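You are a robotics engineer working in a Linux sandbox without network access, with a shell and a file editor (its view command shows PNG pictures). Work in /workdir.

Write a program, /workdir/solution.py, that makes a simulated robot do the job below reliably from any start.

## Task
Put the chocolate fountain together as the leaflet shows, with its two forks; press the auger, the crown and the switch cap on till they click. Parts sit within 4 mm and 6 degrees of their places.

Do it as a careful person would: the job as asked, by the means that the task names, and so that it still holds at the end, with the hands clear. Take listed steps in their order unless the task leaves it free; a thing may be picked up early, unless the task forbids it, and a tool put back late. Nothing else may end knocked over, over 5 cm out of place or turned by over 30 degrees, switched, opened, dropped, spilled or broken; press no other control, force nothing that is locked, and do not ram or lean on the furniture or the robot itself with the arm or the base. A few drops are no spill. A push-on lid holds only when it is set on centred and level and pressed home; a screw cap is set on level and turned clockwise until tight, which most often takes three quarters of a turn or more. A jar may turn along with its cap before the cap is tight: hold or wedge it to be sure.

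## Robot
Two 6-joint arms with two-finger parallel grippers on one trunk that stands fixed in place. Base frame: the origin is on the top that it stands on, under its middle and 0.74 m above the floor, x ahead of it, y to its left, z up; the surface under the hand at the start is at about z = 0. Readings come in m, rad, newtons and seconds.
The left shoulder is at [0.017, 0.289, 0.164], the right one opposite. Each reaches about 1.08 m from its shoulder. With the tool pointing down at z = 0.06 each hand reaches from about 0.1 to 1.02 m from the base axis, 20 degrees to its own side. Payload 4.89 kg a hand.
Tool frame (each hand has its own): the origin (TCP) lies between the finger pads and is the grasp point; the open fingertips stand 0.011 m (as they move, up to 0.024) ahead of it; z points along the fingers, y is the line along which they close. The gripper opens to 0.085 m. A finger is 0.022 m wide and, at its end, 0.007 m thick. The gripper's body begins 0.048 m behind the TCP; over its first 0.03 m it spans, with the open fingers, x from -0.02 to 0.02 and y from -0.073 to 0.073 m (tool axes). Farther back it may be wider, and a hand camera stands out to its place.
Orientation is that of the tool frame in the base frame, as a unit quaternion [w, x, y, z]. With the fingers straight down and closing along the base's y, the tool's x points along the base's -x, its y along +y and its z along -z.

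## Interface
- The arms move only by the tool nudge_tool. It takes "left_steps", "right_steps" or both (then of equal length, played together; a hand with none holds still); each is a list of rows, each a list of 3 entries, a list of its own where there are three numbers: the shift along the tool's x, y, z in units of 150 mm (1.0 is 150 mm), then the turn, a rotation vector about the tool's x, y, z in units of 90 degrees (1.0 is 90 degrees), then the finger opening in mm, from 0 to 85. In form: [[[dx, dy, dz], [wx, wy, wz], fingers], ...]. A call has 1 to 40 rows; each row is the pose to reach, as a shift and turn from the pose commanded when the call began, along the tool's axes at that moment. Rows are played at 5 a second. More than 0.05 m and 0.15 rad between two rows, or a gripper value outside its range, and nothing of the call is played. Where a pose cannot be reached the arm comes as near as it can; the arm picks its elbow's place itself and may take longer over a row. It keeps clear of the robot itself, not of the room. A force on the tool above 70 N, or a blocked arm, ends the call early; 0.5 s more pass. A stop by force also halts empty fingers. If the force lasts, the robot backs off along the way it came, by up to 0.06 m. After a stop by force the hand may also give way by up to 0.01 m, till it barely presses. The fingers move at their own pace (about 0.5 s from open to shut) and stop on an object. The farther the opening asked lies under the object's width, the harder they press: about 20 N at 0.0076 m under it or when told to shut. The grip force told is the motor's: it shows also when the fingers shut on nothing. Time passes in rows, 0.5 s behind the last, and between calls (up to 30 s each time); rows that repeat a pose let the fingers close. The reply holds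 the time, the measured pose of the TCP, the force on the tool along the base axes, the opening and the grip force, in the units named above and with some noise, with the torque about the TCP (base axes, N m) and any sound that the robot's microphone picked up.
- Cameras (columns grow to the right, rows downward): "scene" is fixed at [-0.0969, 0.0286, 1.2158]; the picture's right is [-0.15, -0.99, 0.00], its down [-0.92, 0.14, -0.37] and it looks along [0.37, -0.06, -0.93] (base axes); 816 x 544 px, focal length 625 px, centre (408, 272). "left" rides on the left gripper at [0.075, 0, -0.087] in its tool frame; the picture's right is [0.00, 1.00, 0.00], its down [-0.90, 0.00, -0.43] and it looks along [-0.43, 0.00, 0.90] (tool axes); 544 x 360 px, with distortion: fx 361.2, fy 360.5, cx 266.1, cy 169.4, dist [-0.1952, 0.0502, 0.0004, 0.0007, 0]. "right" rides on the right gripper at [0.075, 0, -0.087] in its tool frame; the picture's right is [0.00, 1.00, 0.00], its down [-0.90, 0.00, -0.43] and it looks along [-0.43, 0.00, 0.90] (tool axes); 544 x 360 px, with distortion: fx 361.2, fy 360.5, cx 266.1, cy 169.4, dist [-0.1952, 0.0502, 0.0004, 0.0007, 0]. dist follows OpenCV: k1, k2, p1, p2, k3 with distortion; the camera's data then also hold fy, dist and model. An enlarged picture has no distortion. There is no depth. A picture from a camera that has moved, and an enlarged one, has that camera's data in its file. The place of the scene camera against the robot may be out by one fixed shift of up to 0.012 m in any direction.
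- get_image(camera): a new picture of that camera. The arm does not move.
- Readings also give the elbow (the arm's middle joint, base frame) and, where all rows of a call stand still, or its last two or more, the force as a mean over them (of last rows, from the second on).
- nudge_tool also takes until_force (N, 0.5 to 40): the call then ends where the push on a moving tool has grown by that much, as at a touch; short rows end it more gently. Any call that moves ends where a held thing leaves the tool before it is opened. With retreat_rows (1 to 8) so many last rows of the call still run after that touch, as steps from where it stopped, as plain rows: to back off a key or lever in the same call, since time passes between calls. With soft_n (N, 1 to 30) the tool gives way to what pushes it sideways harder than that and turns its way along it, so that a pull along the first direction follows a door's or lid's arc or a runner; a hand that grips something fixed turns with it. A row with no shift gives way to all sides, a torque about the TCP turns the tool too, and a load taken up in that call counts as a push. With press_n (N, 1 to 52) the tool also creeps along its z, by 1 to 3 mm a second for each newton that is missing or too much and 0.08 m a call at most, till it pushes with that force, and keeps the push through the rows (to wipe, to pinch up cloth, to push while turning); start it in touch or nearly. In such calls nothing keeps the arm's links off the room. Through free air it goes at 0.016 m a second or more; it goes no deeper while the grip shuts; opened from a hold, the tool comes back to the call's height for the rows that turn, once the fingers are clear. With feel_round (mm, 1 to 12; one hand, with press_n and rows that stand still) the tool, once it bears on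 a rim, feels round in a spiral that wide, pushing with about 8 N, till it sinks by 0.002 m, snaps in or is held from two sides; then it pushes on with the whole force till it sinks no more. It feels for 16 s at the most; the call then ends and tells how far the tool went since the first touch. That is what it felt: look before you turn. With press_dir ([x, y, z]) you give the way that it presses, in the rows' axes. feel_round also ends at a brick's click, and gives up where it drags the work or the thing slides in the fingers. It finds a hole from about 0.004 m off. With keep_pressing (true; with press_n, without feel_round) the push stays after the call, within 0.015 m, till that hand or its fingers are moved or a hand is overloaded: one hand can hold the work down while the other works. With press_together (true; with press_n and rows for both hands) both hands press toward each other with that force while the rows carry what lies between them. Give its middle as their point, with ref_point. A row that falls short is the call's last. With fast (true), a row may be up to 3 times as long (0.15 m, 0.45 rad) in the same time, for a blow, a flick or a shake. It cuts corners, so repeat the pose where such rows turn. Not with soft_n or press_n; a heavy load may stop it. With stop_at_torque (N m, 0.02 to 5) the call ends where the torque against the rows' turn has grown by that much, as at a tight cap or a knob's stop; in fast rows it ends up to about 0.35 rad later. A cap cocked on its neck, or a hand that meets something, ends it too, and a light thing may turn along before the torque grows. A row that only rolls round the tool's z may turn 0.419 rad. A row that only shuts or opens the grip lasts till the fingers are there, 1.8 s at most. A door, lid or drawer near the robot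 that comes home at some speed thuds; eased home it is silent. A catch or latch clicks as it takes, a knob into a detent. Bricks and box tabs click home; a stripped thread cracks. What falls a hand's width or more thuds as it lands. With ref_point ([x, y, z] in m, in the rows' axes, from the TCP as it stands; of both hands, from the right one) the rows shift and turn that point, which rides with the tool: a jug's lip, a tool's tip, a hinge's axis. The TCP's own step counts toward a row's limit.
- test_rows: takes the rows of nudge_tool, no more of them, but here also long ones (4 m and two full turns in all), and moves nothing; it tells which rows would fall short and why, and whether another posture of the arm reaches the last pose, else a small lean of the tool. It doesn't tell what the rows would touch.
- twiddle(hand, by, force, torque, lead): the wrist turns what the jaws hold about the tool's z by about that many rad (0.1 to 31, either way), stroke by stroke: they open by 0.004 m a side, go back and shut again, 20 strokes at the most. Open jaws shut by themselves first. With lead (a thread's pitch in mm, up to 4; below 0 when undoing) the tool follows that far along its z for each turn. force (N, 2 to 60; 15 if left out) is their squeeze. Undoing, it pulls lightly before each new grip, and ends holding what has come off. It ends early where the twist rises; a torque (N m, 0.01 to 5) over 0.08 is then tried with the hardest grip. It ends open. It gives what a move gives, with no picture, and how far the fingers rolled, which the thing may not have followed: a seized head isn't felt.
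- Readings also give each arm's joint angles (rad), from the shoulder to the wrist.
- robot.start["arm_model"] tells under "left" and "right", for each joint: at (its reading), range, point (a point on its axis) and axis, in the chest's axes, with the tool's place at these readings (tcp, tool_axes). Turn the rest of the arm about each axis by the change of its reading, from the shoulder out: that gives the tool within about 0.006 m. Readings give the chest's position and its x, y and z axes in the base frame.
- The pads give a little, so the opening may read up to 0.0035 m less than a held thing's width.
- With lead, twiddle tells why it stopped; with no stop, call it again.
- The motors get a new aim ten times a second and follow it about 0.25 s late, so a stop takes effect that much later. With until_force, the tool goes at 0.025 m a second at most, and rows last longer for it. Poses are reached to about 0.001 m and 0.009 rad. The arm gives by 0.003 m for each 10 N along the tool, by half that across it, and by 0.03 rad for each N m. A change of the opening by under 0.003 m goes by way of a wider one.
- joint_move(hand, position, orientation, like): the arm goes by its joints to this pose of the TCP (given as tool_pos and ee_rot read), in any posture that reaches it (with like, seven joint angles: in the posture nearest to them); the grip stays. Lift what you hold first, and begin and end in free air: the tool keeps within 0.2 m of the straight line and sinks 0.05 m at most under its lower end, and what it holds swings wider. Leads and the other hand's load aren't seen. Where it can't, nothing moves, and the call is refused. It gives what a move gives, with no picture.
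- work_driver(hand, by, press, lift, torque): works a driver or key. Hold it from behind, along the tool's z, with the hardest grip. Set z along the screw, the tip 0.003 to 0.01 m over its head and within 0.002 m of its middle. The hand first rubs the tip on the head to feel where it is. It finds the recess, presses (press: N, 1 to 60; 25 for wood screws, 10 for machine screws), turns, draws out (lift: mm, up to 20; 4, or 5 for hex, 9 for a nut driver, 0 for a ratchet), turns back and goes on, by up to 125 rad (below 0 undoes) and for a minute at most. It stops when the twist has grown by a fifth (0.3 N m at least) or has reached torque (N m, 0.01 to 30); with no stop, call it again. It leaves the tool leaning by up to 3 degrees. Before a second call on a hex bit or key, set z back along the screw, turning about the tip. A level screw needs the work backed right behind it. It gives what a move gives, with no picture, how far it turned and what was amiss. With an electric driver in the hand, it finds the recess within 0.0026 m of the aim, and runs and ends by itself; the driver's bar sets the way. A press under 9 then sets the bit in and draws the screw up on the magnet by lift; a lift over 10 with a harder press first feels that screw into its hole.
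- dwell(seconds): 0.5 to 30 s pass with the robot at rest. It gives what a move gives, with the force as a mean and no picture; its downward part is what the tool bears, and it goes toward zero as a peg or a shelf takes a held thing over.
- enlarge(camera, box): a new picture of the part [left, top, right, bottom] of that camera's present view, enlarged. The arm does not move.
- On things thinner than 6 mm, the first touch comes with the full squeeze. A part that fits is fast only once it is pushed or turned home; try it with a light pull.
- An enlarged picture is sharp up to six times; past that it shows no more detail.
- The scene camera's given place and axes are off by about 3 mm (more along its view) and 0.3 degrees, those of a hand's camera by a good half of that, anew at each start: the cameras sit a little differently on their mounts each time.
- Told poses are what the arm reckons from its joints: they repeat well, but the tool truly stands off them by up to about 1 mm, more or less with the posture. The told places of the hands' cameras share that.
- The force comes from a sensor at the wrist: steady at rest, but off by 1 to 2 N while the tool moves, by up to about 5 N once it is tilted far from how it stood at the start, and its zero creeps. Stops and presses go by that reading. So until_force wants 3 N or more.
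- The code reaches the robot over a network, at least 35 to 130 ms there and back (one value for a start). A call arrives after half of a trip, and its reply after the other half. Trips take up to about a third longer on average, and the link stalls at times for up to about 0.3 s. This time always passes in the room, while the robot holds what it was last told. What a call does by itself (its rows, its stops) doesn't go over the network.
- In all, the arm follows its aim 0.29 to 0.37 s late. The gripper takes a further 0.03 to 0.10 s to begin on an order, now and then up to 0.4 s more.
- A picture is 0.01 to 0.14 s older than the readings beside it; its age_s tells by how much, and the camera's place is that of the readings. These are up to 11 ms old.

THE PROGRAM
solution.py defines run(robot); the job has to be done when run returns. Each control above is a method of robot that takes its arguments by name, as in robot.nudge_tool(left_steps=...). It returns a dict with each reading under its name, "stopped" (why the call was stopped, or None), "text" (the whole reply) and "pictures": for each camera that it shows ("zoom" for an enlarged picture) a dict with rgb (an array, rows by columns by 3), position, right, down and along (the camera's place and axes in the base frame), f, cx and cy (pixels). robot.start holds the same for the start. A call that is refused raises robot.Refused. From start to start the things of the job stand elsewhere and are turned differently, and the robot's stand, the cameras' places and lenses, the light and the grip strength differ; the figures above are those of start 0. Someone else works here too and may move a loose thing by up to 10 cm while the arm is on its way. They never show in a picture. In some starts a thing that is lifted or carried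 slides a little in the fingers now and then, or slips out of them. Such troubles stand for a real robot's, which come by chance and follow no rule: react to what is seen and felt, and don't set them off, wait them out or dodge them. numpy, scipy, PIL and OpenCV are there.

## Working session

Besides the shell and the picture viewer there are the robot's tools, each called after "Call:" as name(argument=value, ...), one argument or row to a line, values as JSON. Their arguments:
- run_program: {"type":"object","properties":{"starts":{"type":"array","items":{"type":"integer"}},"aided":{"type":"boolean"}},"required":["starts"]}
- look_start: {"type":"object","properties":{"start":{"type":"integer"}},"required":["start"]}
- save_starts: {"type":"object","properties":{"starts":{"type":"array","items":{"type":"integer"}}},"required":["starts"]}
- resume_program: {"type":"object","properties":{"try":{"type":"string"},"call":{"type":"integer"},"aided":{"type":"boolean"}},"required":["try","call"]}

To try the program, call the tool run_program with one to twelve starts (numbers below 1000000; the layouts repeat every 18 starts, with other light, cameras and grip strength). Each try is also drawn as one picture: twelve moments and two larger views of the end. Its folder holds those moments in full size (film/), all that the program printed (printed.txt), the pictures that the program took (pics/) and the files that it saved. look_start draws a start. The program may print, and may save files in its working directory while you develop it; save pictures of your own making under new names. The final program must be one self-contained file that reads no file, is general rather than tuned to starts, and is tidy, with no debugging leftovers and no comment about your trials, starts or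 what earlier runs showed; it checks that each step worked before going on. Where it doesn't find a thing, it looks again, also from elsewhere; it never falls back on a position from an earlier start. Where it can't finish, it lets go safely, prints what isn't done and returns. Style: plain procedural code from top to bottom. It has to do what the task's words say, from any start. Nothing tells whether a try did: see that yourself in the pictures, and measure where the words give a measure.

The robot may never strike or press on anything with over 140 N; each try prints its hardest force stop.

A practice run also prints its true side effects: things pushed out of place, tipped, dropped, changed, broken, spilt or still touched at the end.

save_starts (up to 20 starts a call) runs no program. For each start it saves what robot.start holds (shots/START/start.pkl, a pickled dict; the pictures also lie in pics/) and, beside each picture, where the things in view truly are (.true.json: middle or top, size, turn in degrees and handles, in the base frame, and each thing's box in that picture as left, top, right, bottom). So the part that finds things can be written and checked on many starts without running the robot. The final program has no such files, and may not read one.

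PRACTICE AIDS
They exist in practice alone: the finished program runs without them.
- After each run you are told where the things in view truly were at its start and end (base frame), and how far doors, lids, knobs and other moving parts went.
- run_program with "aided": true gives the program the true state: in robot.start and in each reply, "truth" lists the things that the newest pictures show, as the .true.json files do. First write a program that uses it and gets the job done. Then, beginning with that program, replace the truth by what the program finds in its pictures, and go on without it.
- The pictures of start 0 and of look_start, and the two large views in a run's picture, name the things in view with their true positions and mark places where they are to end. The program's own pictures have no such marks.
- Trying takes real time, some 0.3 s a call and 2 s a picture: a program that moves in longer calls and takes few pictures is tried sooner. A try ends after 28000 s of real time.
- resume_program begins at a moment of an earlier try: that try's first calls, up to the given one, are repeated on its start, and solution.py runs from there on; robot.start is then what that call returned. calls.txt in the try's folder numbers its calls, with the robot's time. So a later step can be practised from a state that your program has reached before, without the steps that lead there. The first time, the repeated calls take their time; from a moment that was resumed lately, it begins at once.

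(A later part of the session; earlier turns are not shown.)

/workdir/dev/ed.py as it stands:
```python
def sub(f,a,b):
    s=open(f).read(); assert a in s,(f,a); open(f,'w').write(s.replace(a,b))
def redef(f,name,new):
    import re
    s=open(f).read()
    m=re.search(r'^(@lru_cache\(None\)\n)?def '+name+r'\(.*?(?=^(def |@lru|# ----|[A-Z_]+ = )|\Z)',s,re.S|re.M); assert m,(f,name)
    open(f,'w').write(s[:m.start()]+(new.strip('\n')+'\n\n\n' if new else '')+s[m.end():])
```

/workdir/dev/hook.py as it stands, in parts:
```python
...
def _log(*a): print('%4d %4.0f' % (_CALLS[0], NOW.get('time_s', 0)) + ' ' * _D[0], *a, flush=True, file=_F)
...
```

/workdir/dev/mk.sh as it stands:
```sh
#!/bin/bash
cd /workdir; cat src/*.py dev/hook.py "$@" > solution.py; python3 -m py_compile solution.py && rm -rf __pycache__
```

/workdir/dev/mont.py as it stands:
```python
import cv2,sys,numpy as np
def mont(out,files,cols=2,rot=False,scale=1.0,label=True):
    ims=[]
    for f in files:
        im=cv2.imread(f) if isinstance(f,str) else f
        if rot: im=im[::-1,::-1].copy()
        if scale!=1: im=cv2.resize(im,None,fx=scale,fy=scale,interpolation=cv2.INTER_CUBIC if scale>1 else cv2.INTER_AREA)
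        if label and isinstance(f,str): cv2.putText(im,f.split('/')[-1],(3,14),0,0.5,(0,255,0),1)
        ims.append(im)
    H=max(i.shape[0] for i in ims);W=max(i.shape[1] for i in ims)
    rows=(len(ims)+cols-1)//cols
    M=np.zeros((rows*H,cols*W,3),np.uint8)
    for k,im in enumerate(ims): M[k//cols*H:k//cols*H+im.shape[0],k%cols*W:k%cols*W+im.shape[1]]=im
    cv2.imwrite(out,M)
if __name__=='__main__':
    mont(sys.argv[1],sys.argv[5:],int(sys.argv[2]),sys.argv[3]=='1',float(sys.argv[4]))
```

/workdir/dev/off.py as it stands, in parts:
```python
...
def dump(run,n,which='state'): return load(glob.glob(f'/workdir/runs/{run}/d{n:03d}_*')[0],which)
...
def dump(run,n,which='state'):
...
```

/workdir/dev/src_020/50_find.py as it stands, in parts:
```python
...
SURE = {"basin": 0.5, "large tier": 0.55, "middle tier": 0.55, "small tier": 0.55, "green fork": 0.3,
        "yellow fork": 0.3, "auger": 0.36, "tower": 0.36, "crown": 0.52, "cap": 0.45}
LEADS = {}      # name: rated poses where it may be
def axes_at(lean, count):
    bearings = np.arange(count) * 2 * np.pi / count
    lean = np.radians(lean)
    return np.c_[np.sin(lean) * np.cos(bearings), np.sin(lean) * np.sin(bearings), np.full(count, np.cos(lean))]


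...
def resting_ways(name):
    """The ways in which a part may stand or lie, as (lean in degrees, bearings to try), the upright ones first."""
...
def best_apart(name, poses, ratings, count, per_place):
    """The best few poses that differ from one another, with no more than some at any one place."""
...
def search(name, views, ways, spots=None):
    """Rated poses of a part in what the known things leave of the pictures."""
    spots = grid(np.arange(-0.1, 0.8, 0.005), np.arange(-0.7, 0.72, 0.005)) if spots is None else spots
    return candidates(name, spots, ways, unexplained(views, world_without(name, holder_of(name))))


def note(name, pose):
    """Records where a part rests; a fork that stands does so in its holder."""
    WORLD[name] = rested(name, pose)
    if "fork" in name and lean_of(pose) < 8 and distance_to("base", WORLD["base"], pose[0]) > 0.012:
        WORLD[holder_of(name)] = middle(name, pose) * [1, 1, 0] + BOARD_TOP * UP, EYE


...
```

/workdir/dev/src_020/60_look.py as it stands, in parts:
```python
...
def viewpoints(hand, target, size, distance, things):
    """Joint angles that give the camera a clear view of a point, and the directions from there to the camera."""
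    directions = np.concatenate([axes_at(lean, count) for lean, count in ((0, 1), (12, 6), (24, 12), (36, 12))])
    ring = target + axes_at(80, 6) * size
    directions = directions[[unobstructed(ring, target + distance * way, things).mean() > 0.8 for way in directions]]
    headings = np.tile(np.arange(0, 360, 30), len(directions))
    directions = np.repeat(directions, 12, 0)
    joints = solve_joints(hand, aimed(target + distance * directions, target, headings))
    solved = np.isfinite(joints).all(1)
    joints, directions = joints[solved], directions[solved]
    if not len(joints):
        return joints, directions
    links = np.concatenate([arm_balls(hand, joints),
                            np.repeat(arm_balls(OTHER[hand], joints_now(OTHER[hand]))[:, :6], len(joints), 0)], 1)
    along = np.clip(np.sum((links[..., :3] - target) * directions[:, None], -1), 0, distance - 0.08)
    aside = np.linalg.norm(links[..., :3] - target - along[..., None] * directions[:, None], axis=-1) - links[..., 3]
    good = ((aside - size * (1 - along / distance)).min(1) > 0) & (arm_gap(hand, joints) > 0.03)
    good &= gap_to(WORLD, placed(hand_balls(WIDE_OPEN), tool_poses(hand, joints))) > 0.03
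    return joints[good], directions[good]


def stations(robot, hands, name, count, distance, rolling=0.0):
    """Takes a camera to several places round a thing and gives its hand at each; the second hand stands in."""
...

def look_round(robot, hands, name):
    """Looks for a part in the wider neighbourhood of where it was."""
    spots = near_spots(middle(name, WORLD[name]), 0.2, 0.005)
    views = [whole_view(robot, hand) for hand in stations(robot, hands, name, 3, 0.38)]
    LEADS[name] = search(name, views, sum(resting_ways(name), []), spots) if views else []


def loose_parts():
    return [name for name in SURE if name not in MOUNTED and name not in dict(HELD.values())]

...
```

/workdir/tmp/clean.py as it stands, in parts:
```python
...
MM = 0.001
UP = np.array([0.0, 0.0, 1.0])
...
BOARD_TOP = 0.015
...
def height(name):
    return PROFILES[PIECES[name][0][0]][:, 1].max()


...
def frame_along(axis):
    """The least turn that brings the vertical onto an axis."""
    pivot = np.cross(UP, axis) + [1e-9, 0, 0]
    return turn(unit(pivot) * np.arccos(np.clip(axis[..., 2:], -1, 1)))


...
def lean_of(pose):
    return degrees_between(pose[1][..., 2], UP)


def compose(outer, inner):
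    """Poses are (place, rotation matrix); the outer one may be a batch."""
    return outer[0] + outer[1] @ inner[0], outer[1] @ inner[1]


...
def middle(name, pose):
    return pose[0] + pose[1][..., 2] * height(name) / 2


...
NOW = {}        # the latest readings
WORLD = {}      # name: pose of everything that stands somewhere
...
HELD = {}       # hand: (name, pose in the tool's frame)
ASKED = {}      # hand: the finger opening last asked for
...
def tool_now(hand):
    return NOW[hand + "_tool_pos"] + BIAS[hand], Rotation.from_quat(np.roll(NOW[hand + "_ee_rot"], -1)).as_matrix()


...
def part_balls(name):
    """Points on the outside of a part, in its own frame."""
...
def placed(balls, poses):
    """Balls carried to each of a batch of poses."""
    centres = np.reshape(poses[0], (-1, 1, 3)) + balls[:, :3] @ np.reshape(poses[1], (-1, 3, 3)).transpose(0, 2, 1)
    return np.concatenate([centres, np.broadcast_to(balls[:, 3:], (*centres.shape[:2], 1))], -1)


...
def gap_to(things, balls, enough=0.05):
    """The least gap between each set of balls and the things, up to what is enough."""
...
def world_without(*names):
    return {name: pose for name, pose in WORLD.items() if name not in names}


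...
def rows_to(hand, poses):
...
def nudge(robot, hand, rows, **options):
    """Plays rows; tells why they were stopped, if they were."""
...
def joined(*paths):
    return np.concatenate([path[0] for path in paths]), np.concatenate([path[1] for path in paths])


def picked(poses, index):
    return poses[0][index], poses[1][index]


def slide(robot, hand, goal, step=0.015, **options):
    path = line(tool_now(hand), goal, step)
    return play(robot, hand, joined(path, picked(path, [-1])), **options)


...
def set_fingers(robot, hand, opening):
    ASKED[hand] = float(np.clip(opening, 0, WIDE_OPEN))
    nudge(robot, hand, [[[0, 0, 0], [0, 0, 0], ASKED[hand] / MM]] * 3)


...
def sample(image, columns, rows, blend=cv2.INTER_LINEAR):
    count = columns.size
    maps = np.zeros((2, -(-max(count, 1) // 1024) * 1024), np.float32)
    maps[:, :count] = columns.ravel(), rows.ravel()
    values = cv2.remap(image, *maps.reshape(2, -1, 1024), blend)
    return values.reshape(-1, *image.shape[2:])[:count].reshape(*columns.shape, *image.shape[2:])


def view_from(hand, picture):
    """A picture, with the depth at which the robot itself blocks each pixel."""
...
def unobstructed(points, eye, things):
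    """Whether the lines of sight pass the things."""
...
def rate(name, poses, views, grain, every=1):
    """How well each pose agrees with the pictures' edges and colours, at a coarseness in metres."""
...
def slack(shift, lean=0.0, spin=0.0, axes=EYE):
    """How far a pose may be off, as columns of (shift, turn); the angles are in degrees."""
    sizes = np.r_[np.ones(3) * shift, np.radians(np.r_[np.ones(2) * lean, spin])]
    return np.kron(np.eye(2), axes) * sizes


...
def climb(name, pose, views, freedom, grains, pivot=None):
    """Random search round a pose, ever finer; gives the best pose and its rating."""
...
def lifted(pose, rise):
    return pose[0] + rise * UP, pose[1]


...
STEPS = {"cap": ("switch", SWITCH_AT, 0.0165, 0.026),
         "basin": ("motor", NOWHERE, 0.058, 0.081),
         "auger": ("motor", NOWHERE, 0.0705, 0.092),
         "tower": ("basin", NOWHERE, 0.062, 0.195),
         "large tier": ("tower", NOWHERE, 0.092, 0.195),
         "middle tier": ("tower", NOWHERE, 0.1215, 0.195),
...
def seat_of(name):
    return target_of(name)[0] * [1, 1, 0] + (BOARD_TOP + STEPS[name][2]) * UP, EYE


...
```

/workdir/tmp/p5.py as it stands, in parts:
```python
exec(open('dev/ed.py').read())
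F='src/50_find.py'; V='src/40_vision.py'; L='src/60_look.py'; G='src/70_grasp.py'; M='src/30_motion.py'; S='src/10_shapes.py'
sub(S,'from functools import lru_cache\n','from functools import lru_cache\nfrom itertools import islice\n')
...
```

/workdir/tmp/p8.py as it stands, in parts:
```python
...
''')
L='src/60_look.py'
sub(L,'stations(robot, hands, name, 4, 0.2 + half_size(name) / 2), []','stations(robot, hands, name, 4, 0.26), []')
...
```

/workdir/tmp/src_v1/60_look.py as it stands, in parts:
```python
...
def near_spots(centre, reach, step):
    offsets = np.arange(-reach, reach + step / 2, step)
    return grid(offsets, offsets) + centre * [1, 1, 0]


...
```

```bash
cd /workdir && cat dev/ed.py dev/off.py dev/show.py | head -90; python3 - <<'E'
import json,glob
f=sorted(glob.glob('/workdir/shots/*/pics/*scene*.true.json'))[0]
print(f, open(f).read()[:700])
E
```

```text
def sub(f,a,b):
    s=open(f).read(); assert a in s,(f,a); open(f,'w').write(s.replace(a,b))
def redef(f,name,new):
    import re
    s=open(f).read()
    m=re.search(r'^(@lru_cache\(None\)\n)?def '+name+r'\(.*?(?=^(def |@lru|# ----|[A-Z_]+ = )|\Z)',s,re.S|re.M); assert m,(f,name)
    open(f,'w').write(s[:m.start()]+(new.strip('\n')+'\n\n\n' if new else '')+s[m.end():])
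import glob,json,pickle,time,sys,os
for f in sorted(glob.glob('/workdir/src/*.py')): exec(compile(open(f).read(),f,'exec'))
sys.path.insert(0,'/workdir/dev')
from mont import mont
np.set_printoptions(precision=4,suppress=True,linewidth=170)
ARM_FOOT.update(left=np.array([0.06,0.42,0.164]),right=np.array([0.06,-0.42,0.164]))
ASKED.update(left=0.085,right=0.085)
def reset():
    WORLD.clear(); HELD.clear(); WORLD.update(table=(NOWHERE,EYE),mast=(NOWHERE,EYE))
    for h in SIDE: MOUNT[h]=np.zeros(6); BIAS[h]=np.zeros(3)
def set_arm(h,q):
    p,A=tool_poses(h,q); NOW[h+'_tool_pos']=p[0]; NOW[h+'_ee_rot']=np.roll(Rotation.from_matrix(A[0]).as_quat(),1); NOW[h+'_joint angles']=np.insert(q,2,0); NOW[h+'_opening']=0.085
def file_view(f,hand=None):
    hand=hand or ('left' if 'left' in f else 'right')
    c={k:(np.array(v) if isinstance(v,list) else v) for k,v in json.load(open(f[:-4]+'.json')).items()}
    c['rgb']=cv2.imread(f)[...,::-1].copy()
    A=np.array([c['right'],c['down'],c['along']]).T@CAMERA_AXES
    set_arm(hand,solve_joints(hand,(c['position']-A@CAMERA_AT,A))[0]); set_arm(OTHER[hand],np.array([0,-.55,1.75,1.2,1.57,0]))
    return view_from(hand,c)
def draw(view,things,mask=False):
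    im=(255*(view['rgb'][...,::-1]/255.)**0.75).astype(np.uint8).copy()
    if mask: im[view['blocked']<1,0]=160
    for n,p in things:
        if n not in PIECES and n not in STRAIGHT or n=='mast': continue
        P=outline(n,p,camera(view)[0])[0]; u,v,d=project(view,P); k=in_sight(view,u,v,d)
        for a,b in zip(u[k],v[k]): cv2.circle(im,(int(a*16),int(b*16)),9,(0,255,0),-1,cv2.LINE_AA,4)
    return im
NAMES={'fountain basin':'basin','fountain tower':'tower','fountain crown':'crown','switch cap':'cap','fountain base':'base','walnut board':'board','fountain leaflet':'leaflet'}
def truth(s):
    T={}
    for c in ['scene','left','right']:
        for t in json.load(open(f'/workdir/shots/{s%18}/pics/000_{c}.true.json'))['things']:
            T[NAMES.get(t['name'],t['name'])+(str(t['centre']) if 'fork' in t['name'] else '')]=t
    fk=sorted([k for k in T if 'fork' in k],key=lambda k:T[k]['centre'][0])
    if len(fk)==2: T['green fork'],T['yellow fork']=T.pop(fk[0]),T.pop(fk[1])
    return T
def load(path,which='state'):
    if not os.path.exists(path): path=glob.glob(path+'*')[0]
    d=pickle.load(open(path,'rb'))
    for k,v in d[which].items():
        globals()[k].clear(); (globals()[k].extend if isinstance(v,list) else globals()[k].update)(v)
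    for v in d['views']:
        v['blocked']=v['blocked'].astype(np.float32); v['cache']={}; v['log']=np.log(cv2.GaussianBlur(v['rgb'].astype(np.float32),(0,0),0.7)+10)
    return d
def dump(run,n,which='state'): return load(glob.glob(f'/workdir/runs/{run}/d{n:03d}_*')[0],which)
def all_things(): return {**WORLD,**{n:compose(tool_now(h),g) for h,(n,g) in HELD.items()}}
def draw(view,things,mask=False,scale=1):
    im=(255*(view['rgb'][...,::-1]/255.)**0.7).astype(np.uint8).copy()
    if mask: im[view['blocked']<1,0]=160
    if scale!=1: im=cv2.resize(im,None,fx=scale,fy=scale,interpolation=cv2.INTER_CUBIC)
    things=dict(things)
    for n,p in things.items():
        if n not in PIECES and n not in STRAIGHT or n=='mast': continue
        eye=camera(view)[0]; P=outline(n,p,eye)[0]; u,v,d=project(view,P); k=in_sight(view,u,v,d)
        if k.any() and 'dist' not in view: k[k]=unobstructed(P[k],eye,{a:b for a,b in things.items() if a!=n and a in PIECES})
        for a,b in zip(u[k],v[k]): cv2.circle(im,(int(((a+.5)*scale-.5)*16),int(((b+.5)*scale-.5)*16)),12,(0,255,0),-1,cv2.LINE_AA,4)
    return im
_W={}
def dump(run,n,which='state'):
    d=load(glob.glob(f'/workdir/runs/{run}/d{n:03d}_*')[0],which)
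    if not WOOD or len(WOOD['left'])!=3:
        if run not in _W:
            v=load(glob.glob(f'/workdir/runs/{run}/d001_*')[0])['views']
            for h in SIDE: learn_wood(h,v)
            _W[run]=dict(WOOD); d=load(glob.glob(f'/workdir/runs/{run}/d{n:03d}_*')[0],which)
        WOOD.update(_W[run])
    return d
exec(open('/workdir/dev/off.py').read())
# show.py cols scale run:n[:k] ...
ims=[]
for a in sys.argv[3:]:
    run,n,*k=a.split(':'); d=dump(run,int(n))
    V=d['views'] if not k else [d['views'][int(j)] for j in k[0].split(',')]
    for v in V:
        im=draw(v,all_things(),scale=float(sys.argv[2])); cv2.putText(im,a,(3,14),0,0.5,(0,255,255),1); ims.append(im)
mont('tmp/a.png',ims,int(sys.argv[1]))
/workdir/shots/0/pics/000_scene.true.json {"time_s": 0.0, "things": [{"name": "fountain basin", "centre": [0.246, 0.383, 0.032], "size": [0.163, 0.163, 0.034], "yaw": 72.0, "tilt": 0, "foot_top_z": [0.015, 0.049], "box": [193, 318, 238, 367]}, {"name": "fountain tower", "centre": [0.451, 0.316, 0.08], "size": [0.045, 0.045, 0.13], "yaw": -111.0, "tilt": 0, "foot_top_z": [0.015, 0.145], "box": [205, 229, 241, 272]}, {"name": "large tier", "centre": [0.138, -0.181, 0.03], "size": [0.117, 0.115, 0.032], "yaw": -101.0, "tilt": 14, "foot_top_z": [-0.002, 0.062], "box": [465, 341, 524, 401]}, {"name": "middle tier", "centre": [0.419, 0.172, 0.031], "size": [0.097, 0.095, 0.032], "yaw": -87.0, "tilt": 0, "foot_top_z": [0.015, 0.047], "box"
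```

```bash
cd /workdir && python3 - <<'E'
exec(open('dev/ed.py').read())
sub('src/50_find.py','''def note(name, pose):''','''def reliefs(cells, things):
    """How high the things reach over each cell: the low ones alone, then all of them."""
    tops = np.zeros(len(cells), np.float32)
    for levels in np.split(np.arange(0, 0.22, 0.002), [16]):
        for level in levels:
            tops[gap_to(things, np.c_[cells + level * UP, 0 * tops][:, None], 0.002) < MM] = level
        yield tops.copy()


def perched_poses(name, centre, things):
    """Poses of a part that has come down near a centre, at any lean, on other things or close beside them."""
    cells, spots = near_spots(centre, 0.225, 0.003), near_spots(centre, 0.15, 0.005)
    step = 12 if height(name) > 0.1 else 18
    axes = np.concatenate([axes_at(lean, 1 + int(360 / step * np.sin(np.radians(lean)))) for lean in range(0, 181, step)])
    maps = [tops.reshape(-1, round(len(cells) ** 0.5)).T for tops in reliefs(cells, things)]
    for axis in axes:
        points = (part_balls(name)[:, :3] - height(name) / 2 * UP) @ frame_along(axis).T
        columns, rows = (spots[:, None, :2] + points[:, :2] - cells[0, :2]).transpose(2, 0, 1) / 0.003
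        low, high = ((sample(tops, columns, rows, cv2.INTER_NEAREST) - points[:, 2]).max(1) for tops in maps)
        near = high + points[:, 2].min() > BOARD_TOP + 0.003
        centres = np.r_[(spots + high[:, None] * UP)[near], (spots + low[:, None] * UP)[near & (low < high)]]
        yield centres - axis * height(name) / 2, np.broadcast_to(frame_along(axis), (len(centres), 3, 3))


def search_on_things(name, centre, views):
    """Rated poses of a part that may have fallen onto other things."""
    things, tries, found = world_without(name, "back wall", "side wall", "leaflet", "mast"), [], []
    for poses in perched_poses(name, centre, things):
        tries.append(picked(poses, np.argsort(-rate(name, poses, views, 4 * MM, every=3))[:60]))
    poses = joined(*tries)
    for pose in best_apart(name, poses, rate(name, poses, views, 3 * MM), 24, 6):
        freedom = slack(4 * MM, 4 if height(name) > 0.1 else 8, 0, pose[1])
        pose, rating = climb(name, pose, views, freedom, [3 * MM, 1.5 * MM, 1 * MM])
        if gap_to(things, placed(part_balls(name), pose))[0] > -0.004:
            found.append((rating, pose))
    return sorted(found, key=lambda entry: -entry[0])


def note(name, pose):''')
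redef('src/60_look.py','look_round','''
def look_round(robot, hands, name):
    """Looks for a part in the wider neighbourhood of where it was, and on top of the things there."""
    centre = middle(name, WORLD[name])
    views = [whole_view(robot, hand) for hand in stations(robot, hands, name, 4, 0.38)]
    LEADS[name] = search(name, views, sum(resting_ways(name), []), near_spots(centre, 0.2, 0.005)) if views else []
    if views and not any(rating > SURE[name] for rating, _ in LEADS[name]):
        LEADS[name] = sorted(LEADS[name] + search_on_things(name, centre, views), key=lambda entry: -entry[0])
''')
sub('src/60_look.py','''    directions = directions[[unobstructed(ring, target + distance * way, things).mean() > 0.8 for way in directions]]
''','''    shown = np.array([unobstructed(ring, target + distance * way, things).sum() for way in directions])
    directions = directions[shown >= shown.max() - 1]
''')
E
cat > dev/drop2.py <<'E'

# ===== development: lets parts go on purpose near the fountain, to practise the recovery =====
_ORDER = list(STEPS)
_DROPS = []
_RNG = []
_run1 = run
def run(robot):
    seed = int(np.asarray(robot.start['pictures']['scene']['rgb'], np.int64).sum()) % 100003
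    _RNG.append(np.random.default_rng(seed))
    first = int(_RNG[0].integers(0, 9))
    _DROPS.extend(n for n in _ORDER[first:] if _RNG[0].uniform() < 0.7 or n == _ORDER[first])
    _log('DROPS', _DROPS)
    _run1(robot)
_play0 = play
_CARRY = []
_carry0 = carry
def carry(robot, hand, goal, rise):
    _CARRY.append(np.linalg.norm(goal[0] - seat_of(HELD[hand][0])[0]) < 0.001)
    try: return _carry0(robot, hand, goal, rise)
    finally: _CARRY.pop()
def play(robot, hand, poses, **options):
    if _CARRY and _CARRY[-1] and hand in HELD and HELD[hand][0] in _DROPS:
        name = HELD[hand][0]; _DROPS.remove(name)
        mids = middle(name, compose(poses, HELD[hand][1]))
        d = np.linalg.norm((mids - seat_of(name)[0])[:, :2], axis=1)
        want = _RNG[0].uniform(0.02, 0.06) if name == 'cap' or 'fork' in name else _RNG[0].uniform(0.04, 0.13)
        k = min(max(int(np.argmax(d < want)) - 1, 0), len(d) - 1)
        rows = rows_to(hand, picked(poses, slice(0, min(k + 2, 38))))
        rows += [list(rows[-1]), list(rows[-1])]
        for r in rows[k:]: r[2] = min(NOW[hand + '_opening'] * 1000 + 12, 85)
        _log('INJECTED DROP', name, (mids[k] * 1000).round(), 'd %.0f' % (d[k] * 1000))
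        nudge(robot, hand, rows); slide(robot, hand, lifted(tool_now(hand), 0.02)); set_fingers(robot, hand, ASKED[hand])
        return 'dropped'
    return _play0(robot, hand, poses, **options)
_TN = {'basin': 'fountain basin', 'tower': 'fountain tower', 'crown': 'fountain crown', 'cap': 'switch cap', 'green fork': 'dipping fork', 'yellow fork': 'dipping fork'}
_TRUTH = {}
_whole0 = whole_view
def whole_view(robot, hand):
    r = robot.get_image(camera=hand)
    t = r.get('truth') or []
    if isinstance(t, dict): t = t.get('things', [x for v in t.values() for x in (v['things'] if isinstance(v, dict) else v)])
    for x in t: _TRUTH.setdefault(x['name'], []).append(x)
    return view_from(hand, r['pictures'][hand])
_look0 = look_round
def look_round(robot, hands, name):
    _TRUTH.clear(); _look0(robot, hands, name)
    _log('TRUTH', name, {(tuple(x['centre']), x.get('tilt')) for x in _TRUTH.get(_TN.get(name, name), [])})
_locate0 = locate
SURVEY_SHIFTS = SURVEY_SHIFTS
_LOST = []
def locate(robot, name):
    global SURVEY_SHIFTS
    keep = SURVEY_SHIFTS; SURVEY_SHIFTS = keep[:1]
    try: return _locate0(robot, name)
    finally: SURVEY_SHIFTS = keep
E
export OMP_NUM_THREADS=1 OPENBLAS_NUM_THREADS=1
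cat > tmp/p1.py <<'E'
exec(open('/workdir/dev/off.py').read())
d=dump('020_start119',45,'before'); name='middle tier'
t=time.time(); r=search_on_things(name,middle(name,WORLD[name]),d['views']); print(time.time()-t)
for a,p in r[:6]: print('%.2f'%a,(middle(name,p)*1000).round(),lean_of(p).round())
E
python3 tmp/p1.py
```

```text
6.269225597381592
0.34 [310.  23. 141.] 108.0
0.30 [308.  22. 153.] 106.0
0.28 [330.  26. 141.] 106.0
0.27 [348.  26. 145.] 108.0
0.25 [313.  35. 153.] 101.0
0.21 [366.  18. 132.] 135.0
```

```bash
cd /workdir && dev/mk.sh dev/drop2.py
```

```text
(no output)
```

Call:
run_program(
  starts=[0,1,3,7,8,26,29,34],
  aided=true,
)

```text
start 0: the program ran to its end; ended at 2251 s after 995 calls; force stops 0; side effects: none; picture: runs/021_start0/film.png
truly, at the start (base frame, m): fountain basin middle [0.246, 0.383, 0.032], turned 72.0 degrees; fountain tower middle [0.451, 0.316, 0.08], turned -111.0 degrees; large tier middle [0.138, -0.181, 0.03], turned -101.0 degrees; middle tier middle [0.419, 0.172, 0.031], turned -87.0 degrees; small tier middle [0.304, -0.35, 0.026], turned 58.0 degrees; dipping fork middle [0.329, -0.23, 0.075], turned -90.0 degrees; dipping fork middle [0.379, -0.29, 0.075], turned -90.0 degrees; auger middle [0.418, -0.205, 0.078], turned -90.0 degrees; fountain crown middle [0.15, 0.016, 0.027], turned -169.0 degrees; switch cap middle [0.307, -0.176, 0.024], turned -10.0 degrees; fountain leaflet middle [0.597, 0.048, 0.133], turned -89.0 degrees; fountain base middle [0.283, 0.04, 0.056], turned -90.0 degrees; walnut board middle [0.303, 0.04, 0.033], turned -90.0 degrees
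truly, at the end (base frame, m): fountain basin middle [0.283, 0.039, 0.09], turned 129.0 degrees; large tier middle [0.284, 0.039, 0.123], turned -97.0 degrees; middle tier middle [0.284, 0.04, 0.153], turned -91.0 degrees; small tier middle [0.284, 0.039, 0.181], turned 61.0 degrees; dipping fork middle [0.463, -0.56, 0.005], turned 149.0 degrees; dipping fork middle [0.379, -0.29, 0.075], turned -90.0 degrees; auger middle [0.283, 0.04, 0.148], turned -91.0 degrees; fountain crown middle [0.284, 0.039, 0.211], turned -79.0 degrees; switch cap middle [0.283, 0.146, 0.04], turned 23.0 degrees
Not put on: green fork, yellow fork

start 1: the program ran to its end; ended at 2715 s after 1268 calls; force stops 0; side effects: none; picture: runs/021_start1/film.png
truly, at the start (base frame, m): fountain basin middle [0.239, 0.285, 0.032], turned 175.0 degrees; fountain tower middle [0.458, 0.287, 0.08], turned -80.0 degrees; large tier middle [0.263, -0.255, 0.031], turned 33.0 degrees; middle tier middle [0.47, 0.174, 0.031], turned 90.0 degrees; small tier middle [0.557, -0.249, 0.016], turned 43.0 degrees; dipping fork middle [0.379, -0.23, 0.075], turned -90.0 degrees; dipping fork middle [0.429, -0.29, 0.075], turned -90.0 degrees; auger middle [0.468, -0.205, 0.078], turned -90.0 degrees; fountain crown middle [0.491, 0.015, 0.027], turned -14.0 degrees; switch cap middle [0.369, -0.129, 0.024], turned -141.0 degrees; fountain leaflet middle [0.641, 0.035, 0.133], turned -88.0 degrees; fountain base middle [0.333, 0.04, 0.056], turned -90.0 degrees; walnut board middle [0.353, 0.04, 0.033], turned -90.0 degrees
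truly, at the end (base frame, m): fountain basin middle [0.333, 0.039, 0.09], turned 175.0 degrees; large tier middle [0.332, 0.04, 0.123], turned -125.0 degrees; middle tier middle [0.333, 0.04, 0.153], turned 90.0 degrees; small tier middle [0.333, 0.04, 0.181], turned -27.0 degrees; dipping fork middle [-0.017, -0.304, 0.006], turned 33.0 degrees; dipping fork middle [0.429, -0.29, 0.075], turned -90.0 degrees; auger middle [0.333, 0.04, 0.148], turned 78.0 degrees; fountain crown middle [0.333, 0.04, 0.211], turned 74.0 degrees; switch cap middle [0.333, 0.146, 0.04], turned -141.0 degrees
Not put on: green fork, yellow fork

start 3: the program ran to its end; ended at 2350 s after 1103 calls; force stops 0; side effects: none; picture: runs/021_start3/film.png
truly, at the start (base frame, m): fountain basin middle [0.342, 0.388, 0.032], turned -93.0 degrees; fountain tower middle [0.479, 0.378, 0.08], turned 17.0 degrees; large tier middle [0.259, -0.252, 0.031], turned 98.0 degrees; middle tier middle [0.451, 0.21, 0.031], turned -90.0 degrees; small tier middle [0.514, -0.332, 0.025], turned 174.0 degrees; dipping fork middle [0.379, -0.23, 0.075], turned -90.0 degrees; dipping fork middle [0.429, -0.29, 0.075], turned -90.0 degrees; auger middle [0.468, -0.205, 0.078], turned -90.0 degrees; fountain crown middle [0.483, -0.059, 0.027], turned 165.0 degrees; switch cap middle [0.236, 0.235, 0.024], turned 144.0 degrees; fountain leaflet middle [0.639, 0.12, 0.133], turned -93.0 degrees; fountain base middle [0.333, 0.04, 0.056], turned -90.0 degrees; walnut board middle [0.353, 0.04, 0.033], turned -90.0 degrees
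truly, at the end (base frame, m): fountain basin middle [0.333, 0.04, 0.09], turned -93.0 degrees; fountain tower middle [0.333, 0.04, 0.142], turned -33.0 degrees; large tier middle [0.333, 0.04, 0.123], turned 17.0 degrees; middle tier middle [0.334, 0.04, 0.153], turned -90.0 degrees; small tier middle [0.334, 0.04, 0.181], turned -128.0 degrees; dipping fork middle [0.313, 0.32, 0.021], turned 45.0 degrees; dipping fork middle [0.429, -0.29, 0.075], turned -90.0 degrees; auger middle [0.333, 0.04, 0.148], turned -90.0 degrees; fountain crown middle [0.333, 0.04, 0.211], turned 165.0 degrees; switch cap middle [0.333, 0.146, 0.04], turned 144.0 degrees
Not put on: green fork, yellow fork

start 7: the program ran to its end; ended at 1563 s after 940 calls; force stops 0; side effects: none; picture: runs/021_start7/film.png
truly, at the start (base frame, m): fountain basin middle [0.232, 0.316, 0.032], turned 10.0 degrees; fountain tower middle [0.423, 0.34, 0.08], turned -109.0 degrees; middle tier middle [0.451, 0.21, 0.031], turned -90.0 degrees; small tier middle [0.477, -0.044, 0.031], turned -149.0 degrees; dipping fork middle [0.379, -0.23, 0.075], turned -90.0 degrees; dipping fork middle [0.429, -0.29, 0.075], turned -90.0 degrees; auger middle [0.468, -0.205, 0.078], turned -90.0 degrees; fountain crown middle [0.21, 0.044, 0.027], turned -94.0 degrees; switch cap middle [0.212, -0.019, 0.024], turned -159.0 degrees; fountain leaflet middle [0.64, 0.04, 0.133], turned -90.0 degrees; fountain base middle [0.333, 0.04, 0.056], turned -90.0 degrees; walnut board middle [0.353, 0.04, 0.033], turned -90.0 degrees
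truly, at the end (base frame, m): fountain basin middle [0.333, 0.039, 0.09], turned 10.0 degrees; fountain tower middle [0.333, 0.04, 0.142], turned -109.0 degrees; large tier middle [0.333, 0.04, 0.123], turned -115.0 degrees; middle tier middle [0.333, 0.04, 0.153], turned -90.0 degrees; small tier middle [0.333, 0.04, 0.181], turned -147.0 degrees; dipping fork middle [0.309, -0.069, 0.089], turned -90.0 degrees; dipping fork middle [0.344, -0.222, 0.021], turned 30.0 degrees; auger middle [0.333, 0.04, 0.148], turned -90.0 degrees; fountain crown middle [0.333, 0.04, 0.211], turned -158.0 degrees; switch cap middle [0.333, 0.146, 0.04], turned -155.0 degrees
Not put on: yellow fork

start 8: the program ran to its end; ended at 758 s after 403 calls; force stops 0; side effects: none; picture: runs/021_start8/film.png
truly, at the start (base frame, m): fountain basin middle [0.263, 0.299, 0.032], turned 160.0 degrees; fountain tower middle [0.418, 0.262, 0.08], turned 144.0 degrees; large tier middle [0.197, -0.281, 0.031], turned -20.0 degrees; middle tier middle [0.544, 0.294, 0.025], turned -130.0 degrees; small tier middle [0.443, -0.17, 0.031], turned -90.0 degrees; dipping fork middle [0.379, -0.28, 0.075], turned -90.0 degrees; dipping fork middle [0.429, -0.34, 0.075], turned -90.0 degrees; auger middle [0.468, -0.255, 0.078], turned -90.0 degrees; fountain crown middle [0.465, 0.016, 0.027], turned -105.0 degrees; fountain leaflet middle [0.641, -0.082, 0.133], turned -89.0 degrees; fountain base middle [0.333, -0.01, 0.056], turned -90.0 degrees; walnut board middle [0.353, -0.01, 0.033], turned -90.0 degrees
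truly, at the end (base frame, m): fountain basin middle [0.332, -0.01, 0.09], turned 161.0 degrees; fountain tower middle [0.333, -0.009, 0.142], turned 144.0 degrees; large tier middle [0.333, -0.01, 0.123], turned -21.0 degrees; middle tier middle [0.332, -0.01, 0.153], turned -171.0 degrees; small tier middle [0.333, -0.009, 0.181], turned -90.0 degrees; dipping fork middle [0.308, -0.117, 0.089], turned -90.0 degrees; dipping fork middle [0.358, -0.118, 0.089], turned -91.0 degrees; auger middle [0.333, -0.01, 0.148], turned -90.0 degrees; fountain crown middle [0.333, -0.009, 0.211], turned -95.0 degrees; switch cap middle [0.333, 0.096, 0.04], turned 13.0 degrees
The fountain is put together.

start 26: the program ran to its end; ended at 4178 s after 2010 calls; force stops 0; side effects: none; picture: runs/021_start26/film.png
truly, at the start (base frame, m): fountain basin middle [0.263, 0.299, 0.032], turned 160.0 degrees; fountain tower middle [0.418, 0.262, 0.08], turned 144.0 degrees; large tier middle [0.197, -0.281, 0.031], turned -20.0 degrees; middle tier middle [0.544, 0.294, 0.025], turned -130.0 degrees; small tier middle [0.443, -0.17, 0.031], turned -90.0 degrees; dipping fork middle [0.379, -0.28, 0.075], turned -90.0 degrees; dipping fork middle [0.429, -0.34, 0.075], turned -90.0 degrees; auger middle [0.468, -0.255, 0.078], turned -90.0 degrees; fountain crown middle [0.465, 0.016, 0.027], turned -105.0 degrees; switch cap middle [0.173, -0.066, 0.009], turned -137.0 degrees; fountain leaflet middle [0.641, -0.082, 0.133], turned -89.0 degrees; fountain base middle [0.333, -0.01, 0.056], turned -90.0 degrees; walnut board middle [0.353, -0.01, 0.033], turned -90.0 degrees
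truly, at the end (base frame, m): fountain basin middle [0.332, -0.009, 0.09], turned 160.0 degrees; fountain tower middle [0.333, -0.009, 0.142], turned 145.0 degrees; large tier middle [0.332, -0.009, 0.123], turned -17.0 degrees; middle tier middle [0.333, -0.009, 0.153], turned -171.0 degrees; small tier middle [0.333, -0.009, 0.181], turned 6.0 degrees; dipping fork middle [0.31, -0.118, 0.089], turned -98.0 degrees; dipping fork middle [0.355, 0.267, 0.021], turned 90.0 degrees; auger middle [0.333, -0.01, 0.148], turned -90.0 degrees; fountain crown middle [0.333, -0.009, 0.211], turned -92.0 degrees; switch cap middle [0.333, 0.096, 0.04], turned 3.0 degrees
Not put on: yellow fork

start 29: the program ran to its end; ended at 1090 s after 640 calls; force stops 0; side effects: none; picture: runs/021_start29/film.png
truly, at the start (base frame, m): fountain basin middle [0.226, 0.265, 0.032], turned -64.0 degrees; fountain tower middle [0.451, 0.286, 0.08], turned 28.0 degrees; large tier middle [0.168, -0.107, 0.027], turned -93.0 degrees; middle tier middle [0.446, 0.177, 0.031], turned 10.0 degrees; small tier middle [0.522, -0.427, 0.025], turned 121.0 degrees; dipping fork middle [0.379, -0.33, 0.075], turned -90.0 degrees; dipping fork middle [0.429, -0.39, 0.075], turned -90.0 degrees; auger middle [0.468, -0.305, 0.078], turned -90.0 degrees; fountain crown middle [0.482, -0.082, 0.027], turned -23.0 degrees; switch cap middle [0.507, 0.032, 0.024], turned -165.0 degrees; fountain leaflet middle [0.636, -0.074, 0.133], turned -90.0 degrees; fountain base middle [0.333, -0.06, 0.056], turned -90.0 degrees; walnut board middle [0.353, -0.06, 0.033], turned -90.0 degrees
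truly, at the end (base frame, m): fountain basin middle [0.333, -0.061, 0.09], turned -64.0 degrees; fountain tower middle [0.334, -0.06, 0.142], turned 28.0 degrees; large tier middle [0.334, -0.061, 0.123], turned -93.0 degrees; middle tier middle [0.479, 0.154, 0.031], turned -74.0 degrees; small tier middle [0.522, -0.427, 0.025], turned 121.0 degrees; dipping fork middle [0.379, -0.33, 0.075], turned -90.0 degrees; dipping fork middle [0.43, -0.39, 0.075], turned -90.0 degrees; auger middle [0.333, -0.06, 0.148], turned -60.0 degrees; fountain crown middle [0.482, -0.082, 0.027], turned -23.0 degrees; switch cap middle [0.333, 0.046, 0.04], turned -165.0 degrees
Not put on: middle tier, small tier, crown, green fork, yellow fork

start 34: the program ran to its end; ended at 974 s after 633 calls; force stops 0; side effects: none; picture: runs/021_start34/film.png
truly, at the start (base frame, m): fountain basin middle [0.309, 0.384, 0.032], turned -98.0 degrees; fountain tower middle [0.477, 0.408, 0.08], turned -115.0 degrees; large tier middle [0.167, -0.198, 0.026], turned 144.0 degrees; middle tier middle [0.451, 0.21, 0.031], turned -90.0 degrees; small tier middle [0.467, -0.369, 0.016], turned 108.0 degrees; dipping fork middle [0.379, -0.23, 0.075], turned -90.0 degrees; dipping fork middle [0.429, -0.29, 0.075], turned -90.0 degrees; auger middle [0.468, -0.205, 0.078], turned -90.0 degrees; fountain crown middle [0.491, -0.275, 0.027], turned 77.0 degrees; switch cap middle [0.354, -0.179, 0.024], turned 10.0 degrees; fountain leaflet middle [0.645, 0.057, 0.133], turned -90.0 degrees; fountain base middle [0.333, 0.04, 0.056], turned -90.0 degrees; walnut board middle [0.353, 0.04, 0.033], turned -90.0 degrees
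truly, at the end (base frame, m): fountain basin middle [0.332, 0.04, 0.09], turned -98.0 degrees; fountain tower middle [0.332, 0.04, 0.142], turned -174.0 degrees; large tier middle [0.332, 0.041, 0.123], turned 145.0 degrees; middle tier middle [0.479, 0.121, 0.031], turned -139.0 degrees; small tier middle [0.467, -0.369, 0.016], turned 108.0 degrees; dipping fork middle [0.379, -0.23, 0.075], turned -90.0 degrees; dipping fork middle [0.429, -0.29, 0.075], turned -90.0 degrees; auger middle [0.333, 0.04, 0.148], turned -90.0 degrees; fountain crown middle [0.491, -0.275, 0.027], turned 77.0 degrees; switch cap middle [0.333, 0.146, 0.04], turned 9.0 degrees
Not put on: middle tier, small tier, crown, green fork, yellow fork
```

```bash
cd /workdir && for s in 0 1 3 7 8 26 29 34; do echo "--- $s"; grep -E "INJECTED|TRUTH|look_round|put_on|PRESS" runs/021_start$s/log.txt | grep -vE "===== .* True" | cut -c1-190 | head -14; done
```

```text
--- 0
 101  184  look_round #8 cap ['0.62 [ 362.8 -158.    22.7] t0.0', '0.46 [ 362.9 -158.3   21.7] t180.0', '0.41 [ 362.8 -158.7   23.3] t45.1', '0.40 [ 363.1 -158.    23.8] t32.7'] 
 101  184  TRUTH cap {((0.362, -0.159, 0.024), 0)}
 230  419    INJECTED DROP large tier [204. -83. 243.] d 146
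 260  467  look_round #43 large tier ['0.72 [185.5 -98.6  37.6] t7.3', '0.23 [186.4 -98.   35.2] t151.1', '0.22 [187.5 -97.7  38.6] t146.2', '0.20 [188.6 -99.7  40.7] t142.0'] (3s)
 260  467  TRUTH large tier {((0.185, -0.099, 0.038), 7)}
 392  720    INJECTED DROP green fork [ 286. -122.  159.] d 61
 420  764  look_round #80 green fork ['0.29 [262.7 -51.4 121.9] t159.0', '0.29 [277.9 -81.8 119.6] t151.4', '0.26 [241.5 -83.  125.5] t153.7', '0.26 [255.3 -76.6 131.7] t169.6'] (18s)
 420  764  TRUTH green fork {((0.463, -0.56, 0.005), 88), ((0.379, -0.29, 0.075), 1)}
 517 1018  look_round #92 green fork ['0.28 [275.6 -90.5 125. ] t148.8', '0.27 [277.3 -88.8 125.2] t149.2', '0.27 [243.  -74.7 124.3] t159.6', '0.27 [265.7 -68.3 133. ] t173.3'] (18s)
 517 1018  TRUTH green fork {((0.463, -0.56, 0.005), 88), ((0.379, -0.29, 0.075), 1)}
 733 1573  look_round #114 green fork ['0.32 [285.5 -83.4 124.4] t146.4', '0.32 [285.9 -82.6 124.4] t146.3', '0.30 [276.8 -61.6 127.8] t159.9', '0.26 [245.7 -59.3 125.3] t162.6'] (16s)
 733 1573  TRUTH green fork {((0.463, -0.56, 0.005), 88), ((0.379, -0.29, 0.075), 1)}
 993 2247 put_on  ===== green fork False (887s)
--- 1
 138  240    INJECTED DROP auger [370. -10. 191.] d 62
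 166  282  look_round #24 auger ['0.26 [361.7  45.2 143. ] t132.4', '0.24 [365.7  65.7 125. ] t133.2', '0.24 [370.5  60.4 125.8] t132.7', '0.21 [ 428.7 -104.4   25.9] t92.2'] (28s)
 166  282  TRUTH auger {((0.424, -0.105, 0.032), 98)}
 255  469    INJECTED DROP large tier [317. -45. 249.] d 86
 285  514  look_round #47 large tier ['0.77 [ 315.9 -111.8   62.7] t37.6', '0.77 [ 315.8 -111.7   63. ] t37.5', '0.77 [ 315.9 -111.8   62.9] t37.6', '0.74 [ 315.6 -111.8   62.8] t38.1'] (18s
 285  514  TRUTH large tier {((0.316, -0.112, 0.063), 38)}
 362  669    INJECTED DROP small tier [391.  -1. 261.] d 70
 392  716  look_round #68 small tier ['0.59 [522.  -27.3  35.3] t95.1', '0.24 [518.5 -30.   63.5] t91.7', '0.23 [519.  -29.4  53.1] t89.2', '0.17 [495.1  10.6  29.8] t6.0'] (18s)
 392  716  TRUTH small tier {((0.522, -0.027, 0.036), 96)}
 508  931    INJECTED DROP crown [394. 147. 281.] d 124
 536  976  look_round #90 crown ['0.28 [381.1  62.8 189.3] t123.9', '0.27 [380.2  62.3 188.3] t125.6', '0.27 [529.8 136.9  21.5] t144.4', '0.27 [373.5  57.3 190.9] t126.3'] (13s)
 536  976  TRUTH crown {((0.529, 0.137, 0.024), 143)}
 654 1212    INJECTED DROP green fork [ 337. -123.  159.] d 61
 680 1253  look_round #111 green fork ['0.28 [ 310.9 -105.2  117.7] t139.1', '0.28 [292.9 -81.9 129.6] t157.9', '0.27 [296.2 -85.3 123.8] t156.9', '0.26 [321.1 -93.  121.8] t148.0'] (16s)
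--- 3
 297  537    INJECTED DROP green fork [ 337. -123.  159.] d 61
 325  580  look_round #66 green fork ['0.54 [ 294.  -121.    19.8] t87.7', '0.30 [ 281.7 -115.4   20.5] t86.0', '0.27 [ 258.1 -103.6   20.7] t88.7', '0.20 [ 295.4 -123.    18.2] t86.1'] 
 325  580  TRUTH green fork {((0.294, -0.121, 0.021), 90), ((0.429, -0.29, 0.075), 1)}
1101 2345 put_on  ===== green fork False (640s)
--- 7
  93  172  look_round #8 cap ['0.58 [ 242.2 -111.8   22.6] t0.0', '0.45 [ 242.5 -111.6   22.1] t180.0', '0.40 [ 242.  -111.3   23.1] t54.2', '0.39 [ 242.1 -111.6   24.5] t32.8'] 
  93  172  TRUTH cap {((0.244, -0.112, 0.024), 0)}
 284  522    INJECTED DROP small tier [433. -22. 274.] d 119
 312  563  look_round #57 small tier ['0.71 [458.2 -36.2  31.2] t0.0', '0.69 [458.3 -36.   32.2] t1.8', '0.68 [457.8 -36.6  32.3] t2.5', '0.34 [459.  -37.4  39.7] t13.7'] 
 312  563  TRUTH small tier {((0.46, -0.036, 0.031), 0)}
 354  636    INJECTED DROP crown [197.  94. 261.] d 145
 382  680  look_round #71 crown ['0.41 [358.2   0.2 188.1] t74.6', '0.40 [177.3   7.7  21. ] t75.5', '0.37 [360.3  -5.9 169.3] t75.4', '0.36 [359.2  10.4 201.7] t70.0'] (13s)
 382  680  TRUTH crown {((0.179, 0.008, 0.021), 76)}
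 526  951    INJECTED DROP yellow fork [ 383. -124.  163.] d 62
 554  993  look_round #99 yellow fork ['0.45 [ 343.1 -222.3   19.6] t87.9', '0.33 [ 361.  -257.8   20.8] t87.7', '0.24 [ 350.3 -238.6   17. ] t84.7', '0.21 [ 333.8 -205.6   21.2] t83.6'] 
 554  993  TRUTH yellow fork {((0.309, -0.069, 0.089), 0), ((0.344, -0.222, 0.021), 90)}
 938 1556 put_on  ===== yellow fork False (92s)
--- 8
 288  552    INJECTED DROP crown [446.  16. 264.] d 116
 318  604  look_round #59 crown ['0.75 [459.8  16.7  25.8] t0.0', '0.38 [460.4  21.2  39.3] t144.6', '0.36 [461.2  20.2  39. ] t144.9', '0.36 [458.8  19.2  36.6] t147.2'] (3s)
 318  604  TRUTH crown {((0.46, 0.015, 0.027), 0)}
--- 26
 258  496    INJECTED DROP small tier [370. -57. 253.] d 60
 286  539  look_round #52 small tier ['0.66 [ 504.9 -111.7   30.5] t0.0', '0.66 [ 504.9 -111.5   30.5] t4.5', '0.42 [ 507.1 -109.5   19.8] t0.0', '0.26 [ 510.4 -106.9   18.3] t159.2'] 
 286  539  TRUTH small tier {((0.506, -0.111, 0.031), 0)}
 330  616    INJECTED DROP crown [447.  14. 264.] d 117
 364  666  look_round #66 crown ['0.76 [461.3  11.2  25.9] t0.0', '0.35 [461.3  15.5  37.4] t143.5', '0.34 [459.2  13.7  37.4] t148.6', '0.34 [463.9  13.2  33. ] t145.3'] (3s)
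 364  666  TRUTH crown {((0.462, 0.011, 0.027), 0)}
 408  743    INJECTED DROP green fork [ 336. -173.  159.] d 61
 438  793  look_round #80 green fork ['0.46 [ 283.4 -192.    19.7] t87.6', '0.30 [ 267.6 -155.3   17.3] t86.2', '0.25 [ 275.1 -165.6   20.7] t84.7', '0.22 [ 283.6 -193.7   17.7] t84.3'] 
 438  793  TRUTH green fork {((0.284, -0.192, 0.021), 90), ((0.429, -0.34, 0.075), 1)}
1199 2507    INJECTED DROP yellow fork [ 377. -151.  176.] d 39
1237 2564  look_round #177 yellow fork ['0.59 [ 360.6 -270.1   20. ] t88.0', '0.58 [ 359.8 -270.3   18.9] t87.9', '0.35 [ 327.8 -294.2   20. ] t87.2', '0.22 [ 315.5 -301.3   20.3] t88.0'] 
1237 2564  TRUTH yellow fork {((0.362, -0.269, 0.021), 88), ((0.31, -0.118, 0.089), 2)}
2008 4173 put_on  ===== yellow fork False (486s)
--- 29
 220  438    INJECTED DROP middle tier [370. -10. 250.] d 63
 252  487  look_round #45 middle tier ['0.73 [477.8 152.7  32.4] t179.0', '0.73 [477.6 152.9  32.2] t178.4', '0.73 [477.7 152.7  32.5] t179.3', '0.73 [477.7 152.7  32.6] t178.8'] (3s)
 252  487  TRUTH middle tier {((0.479, 0.154, 0.031), 180)}
 638 1084 put_on  ===== middle tier False (147s)
--- 34
 219  409    INJECTED DROP middle tier [396. 113. 265.] d 96
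 247  448  look_round #45 middle tier ['0.73 [478.7 122.1  31.5] t179.1', '0.73 [478.8 122.1  31.1] t180.0', '0.73 [478.7 121.9  31.6] t179.4', '0.72 [478.9 122.1  31.8] t179.5'] 
 247  448  TRUTH middle tier {((0.479, 0.121, 0.031), 180)}
 631  968 put_on  ===== middle tier False (114s)
```

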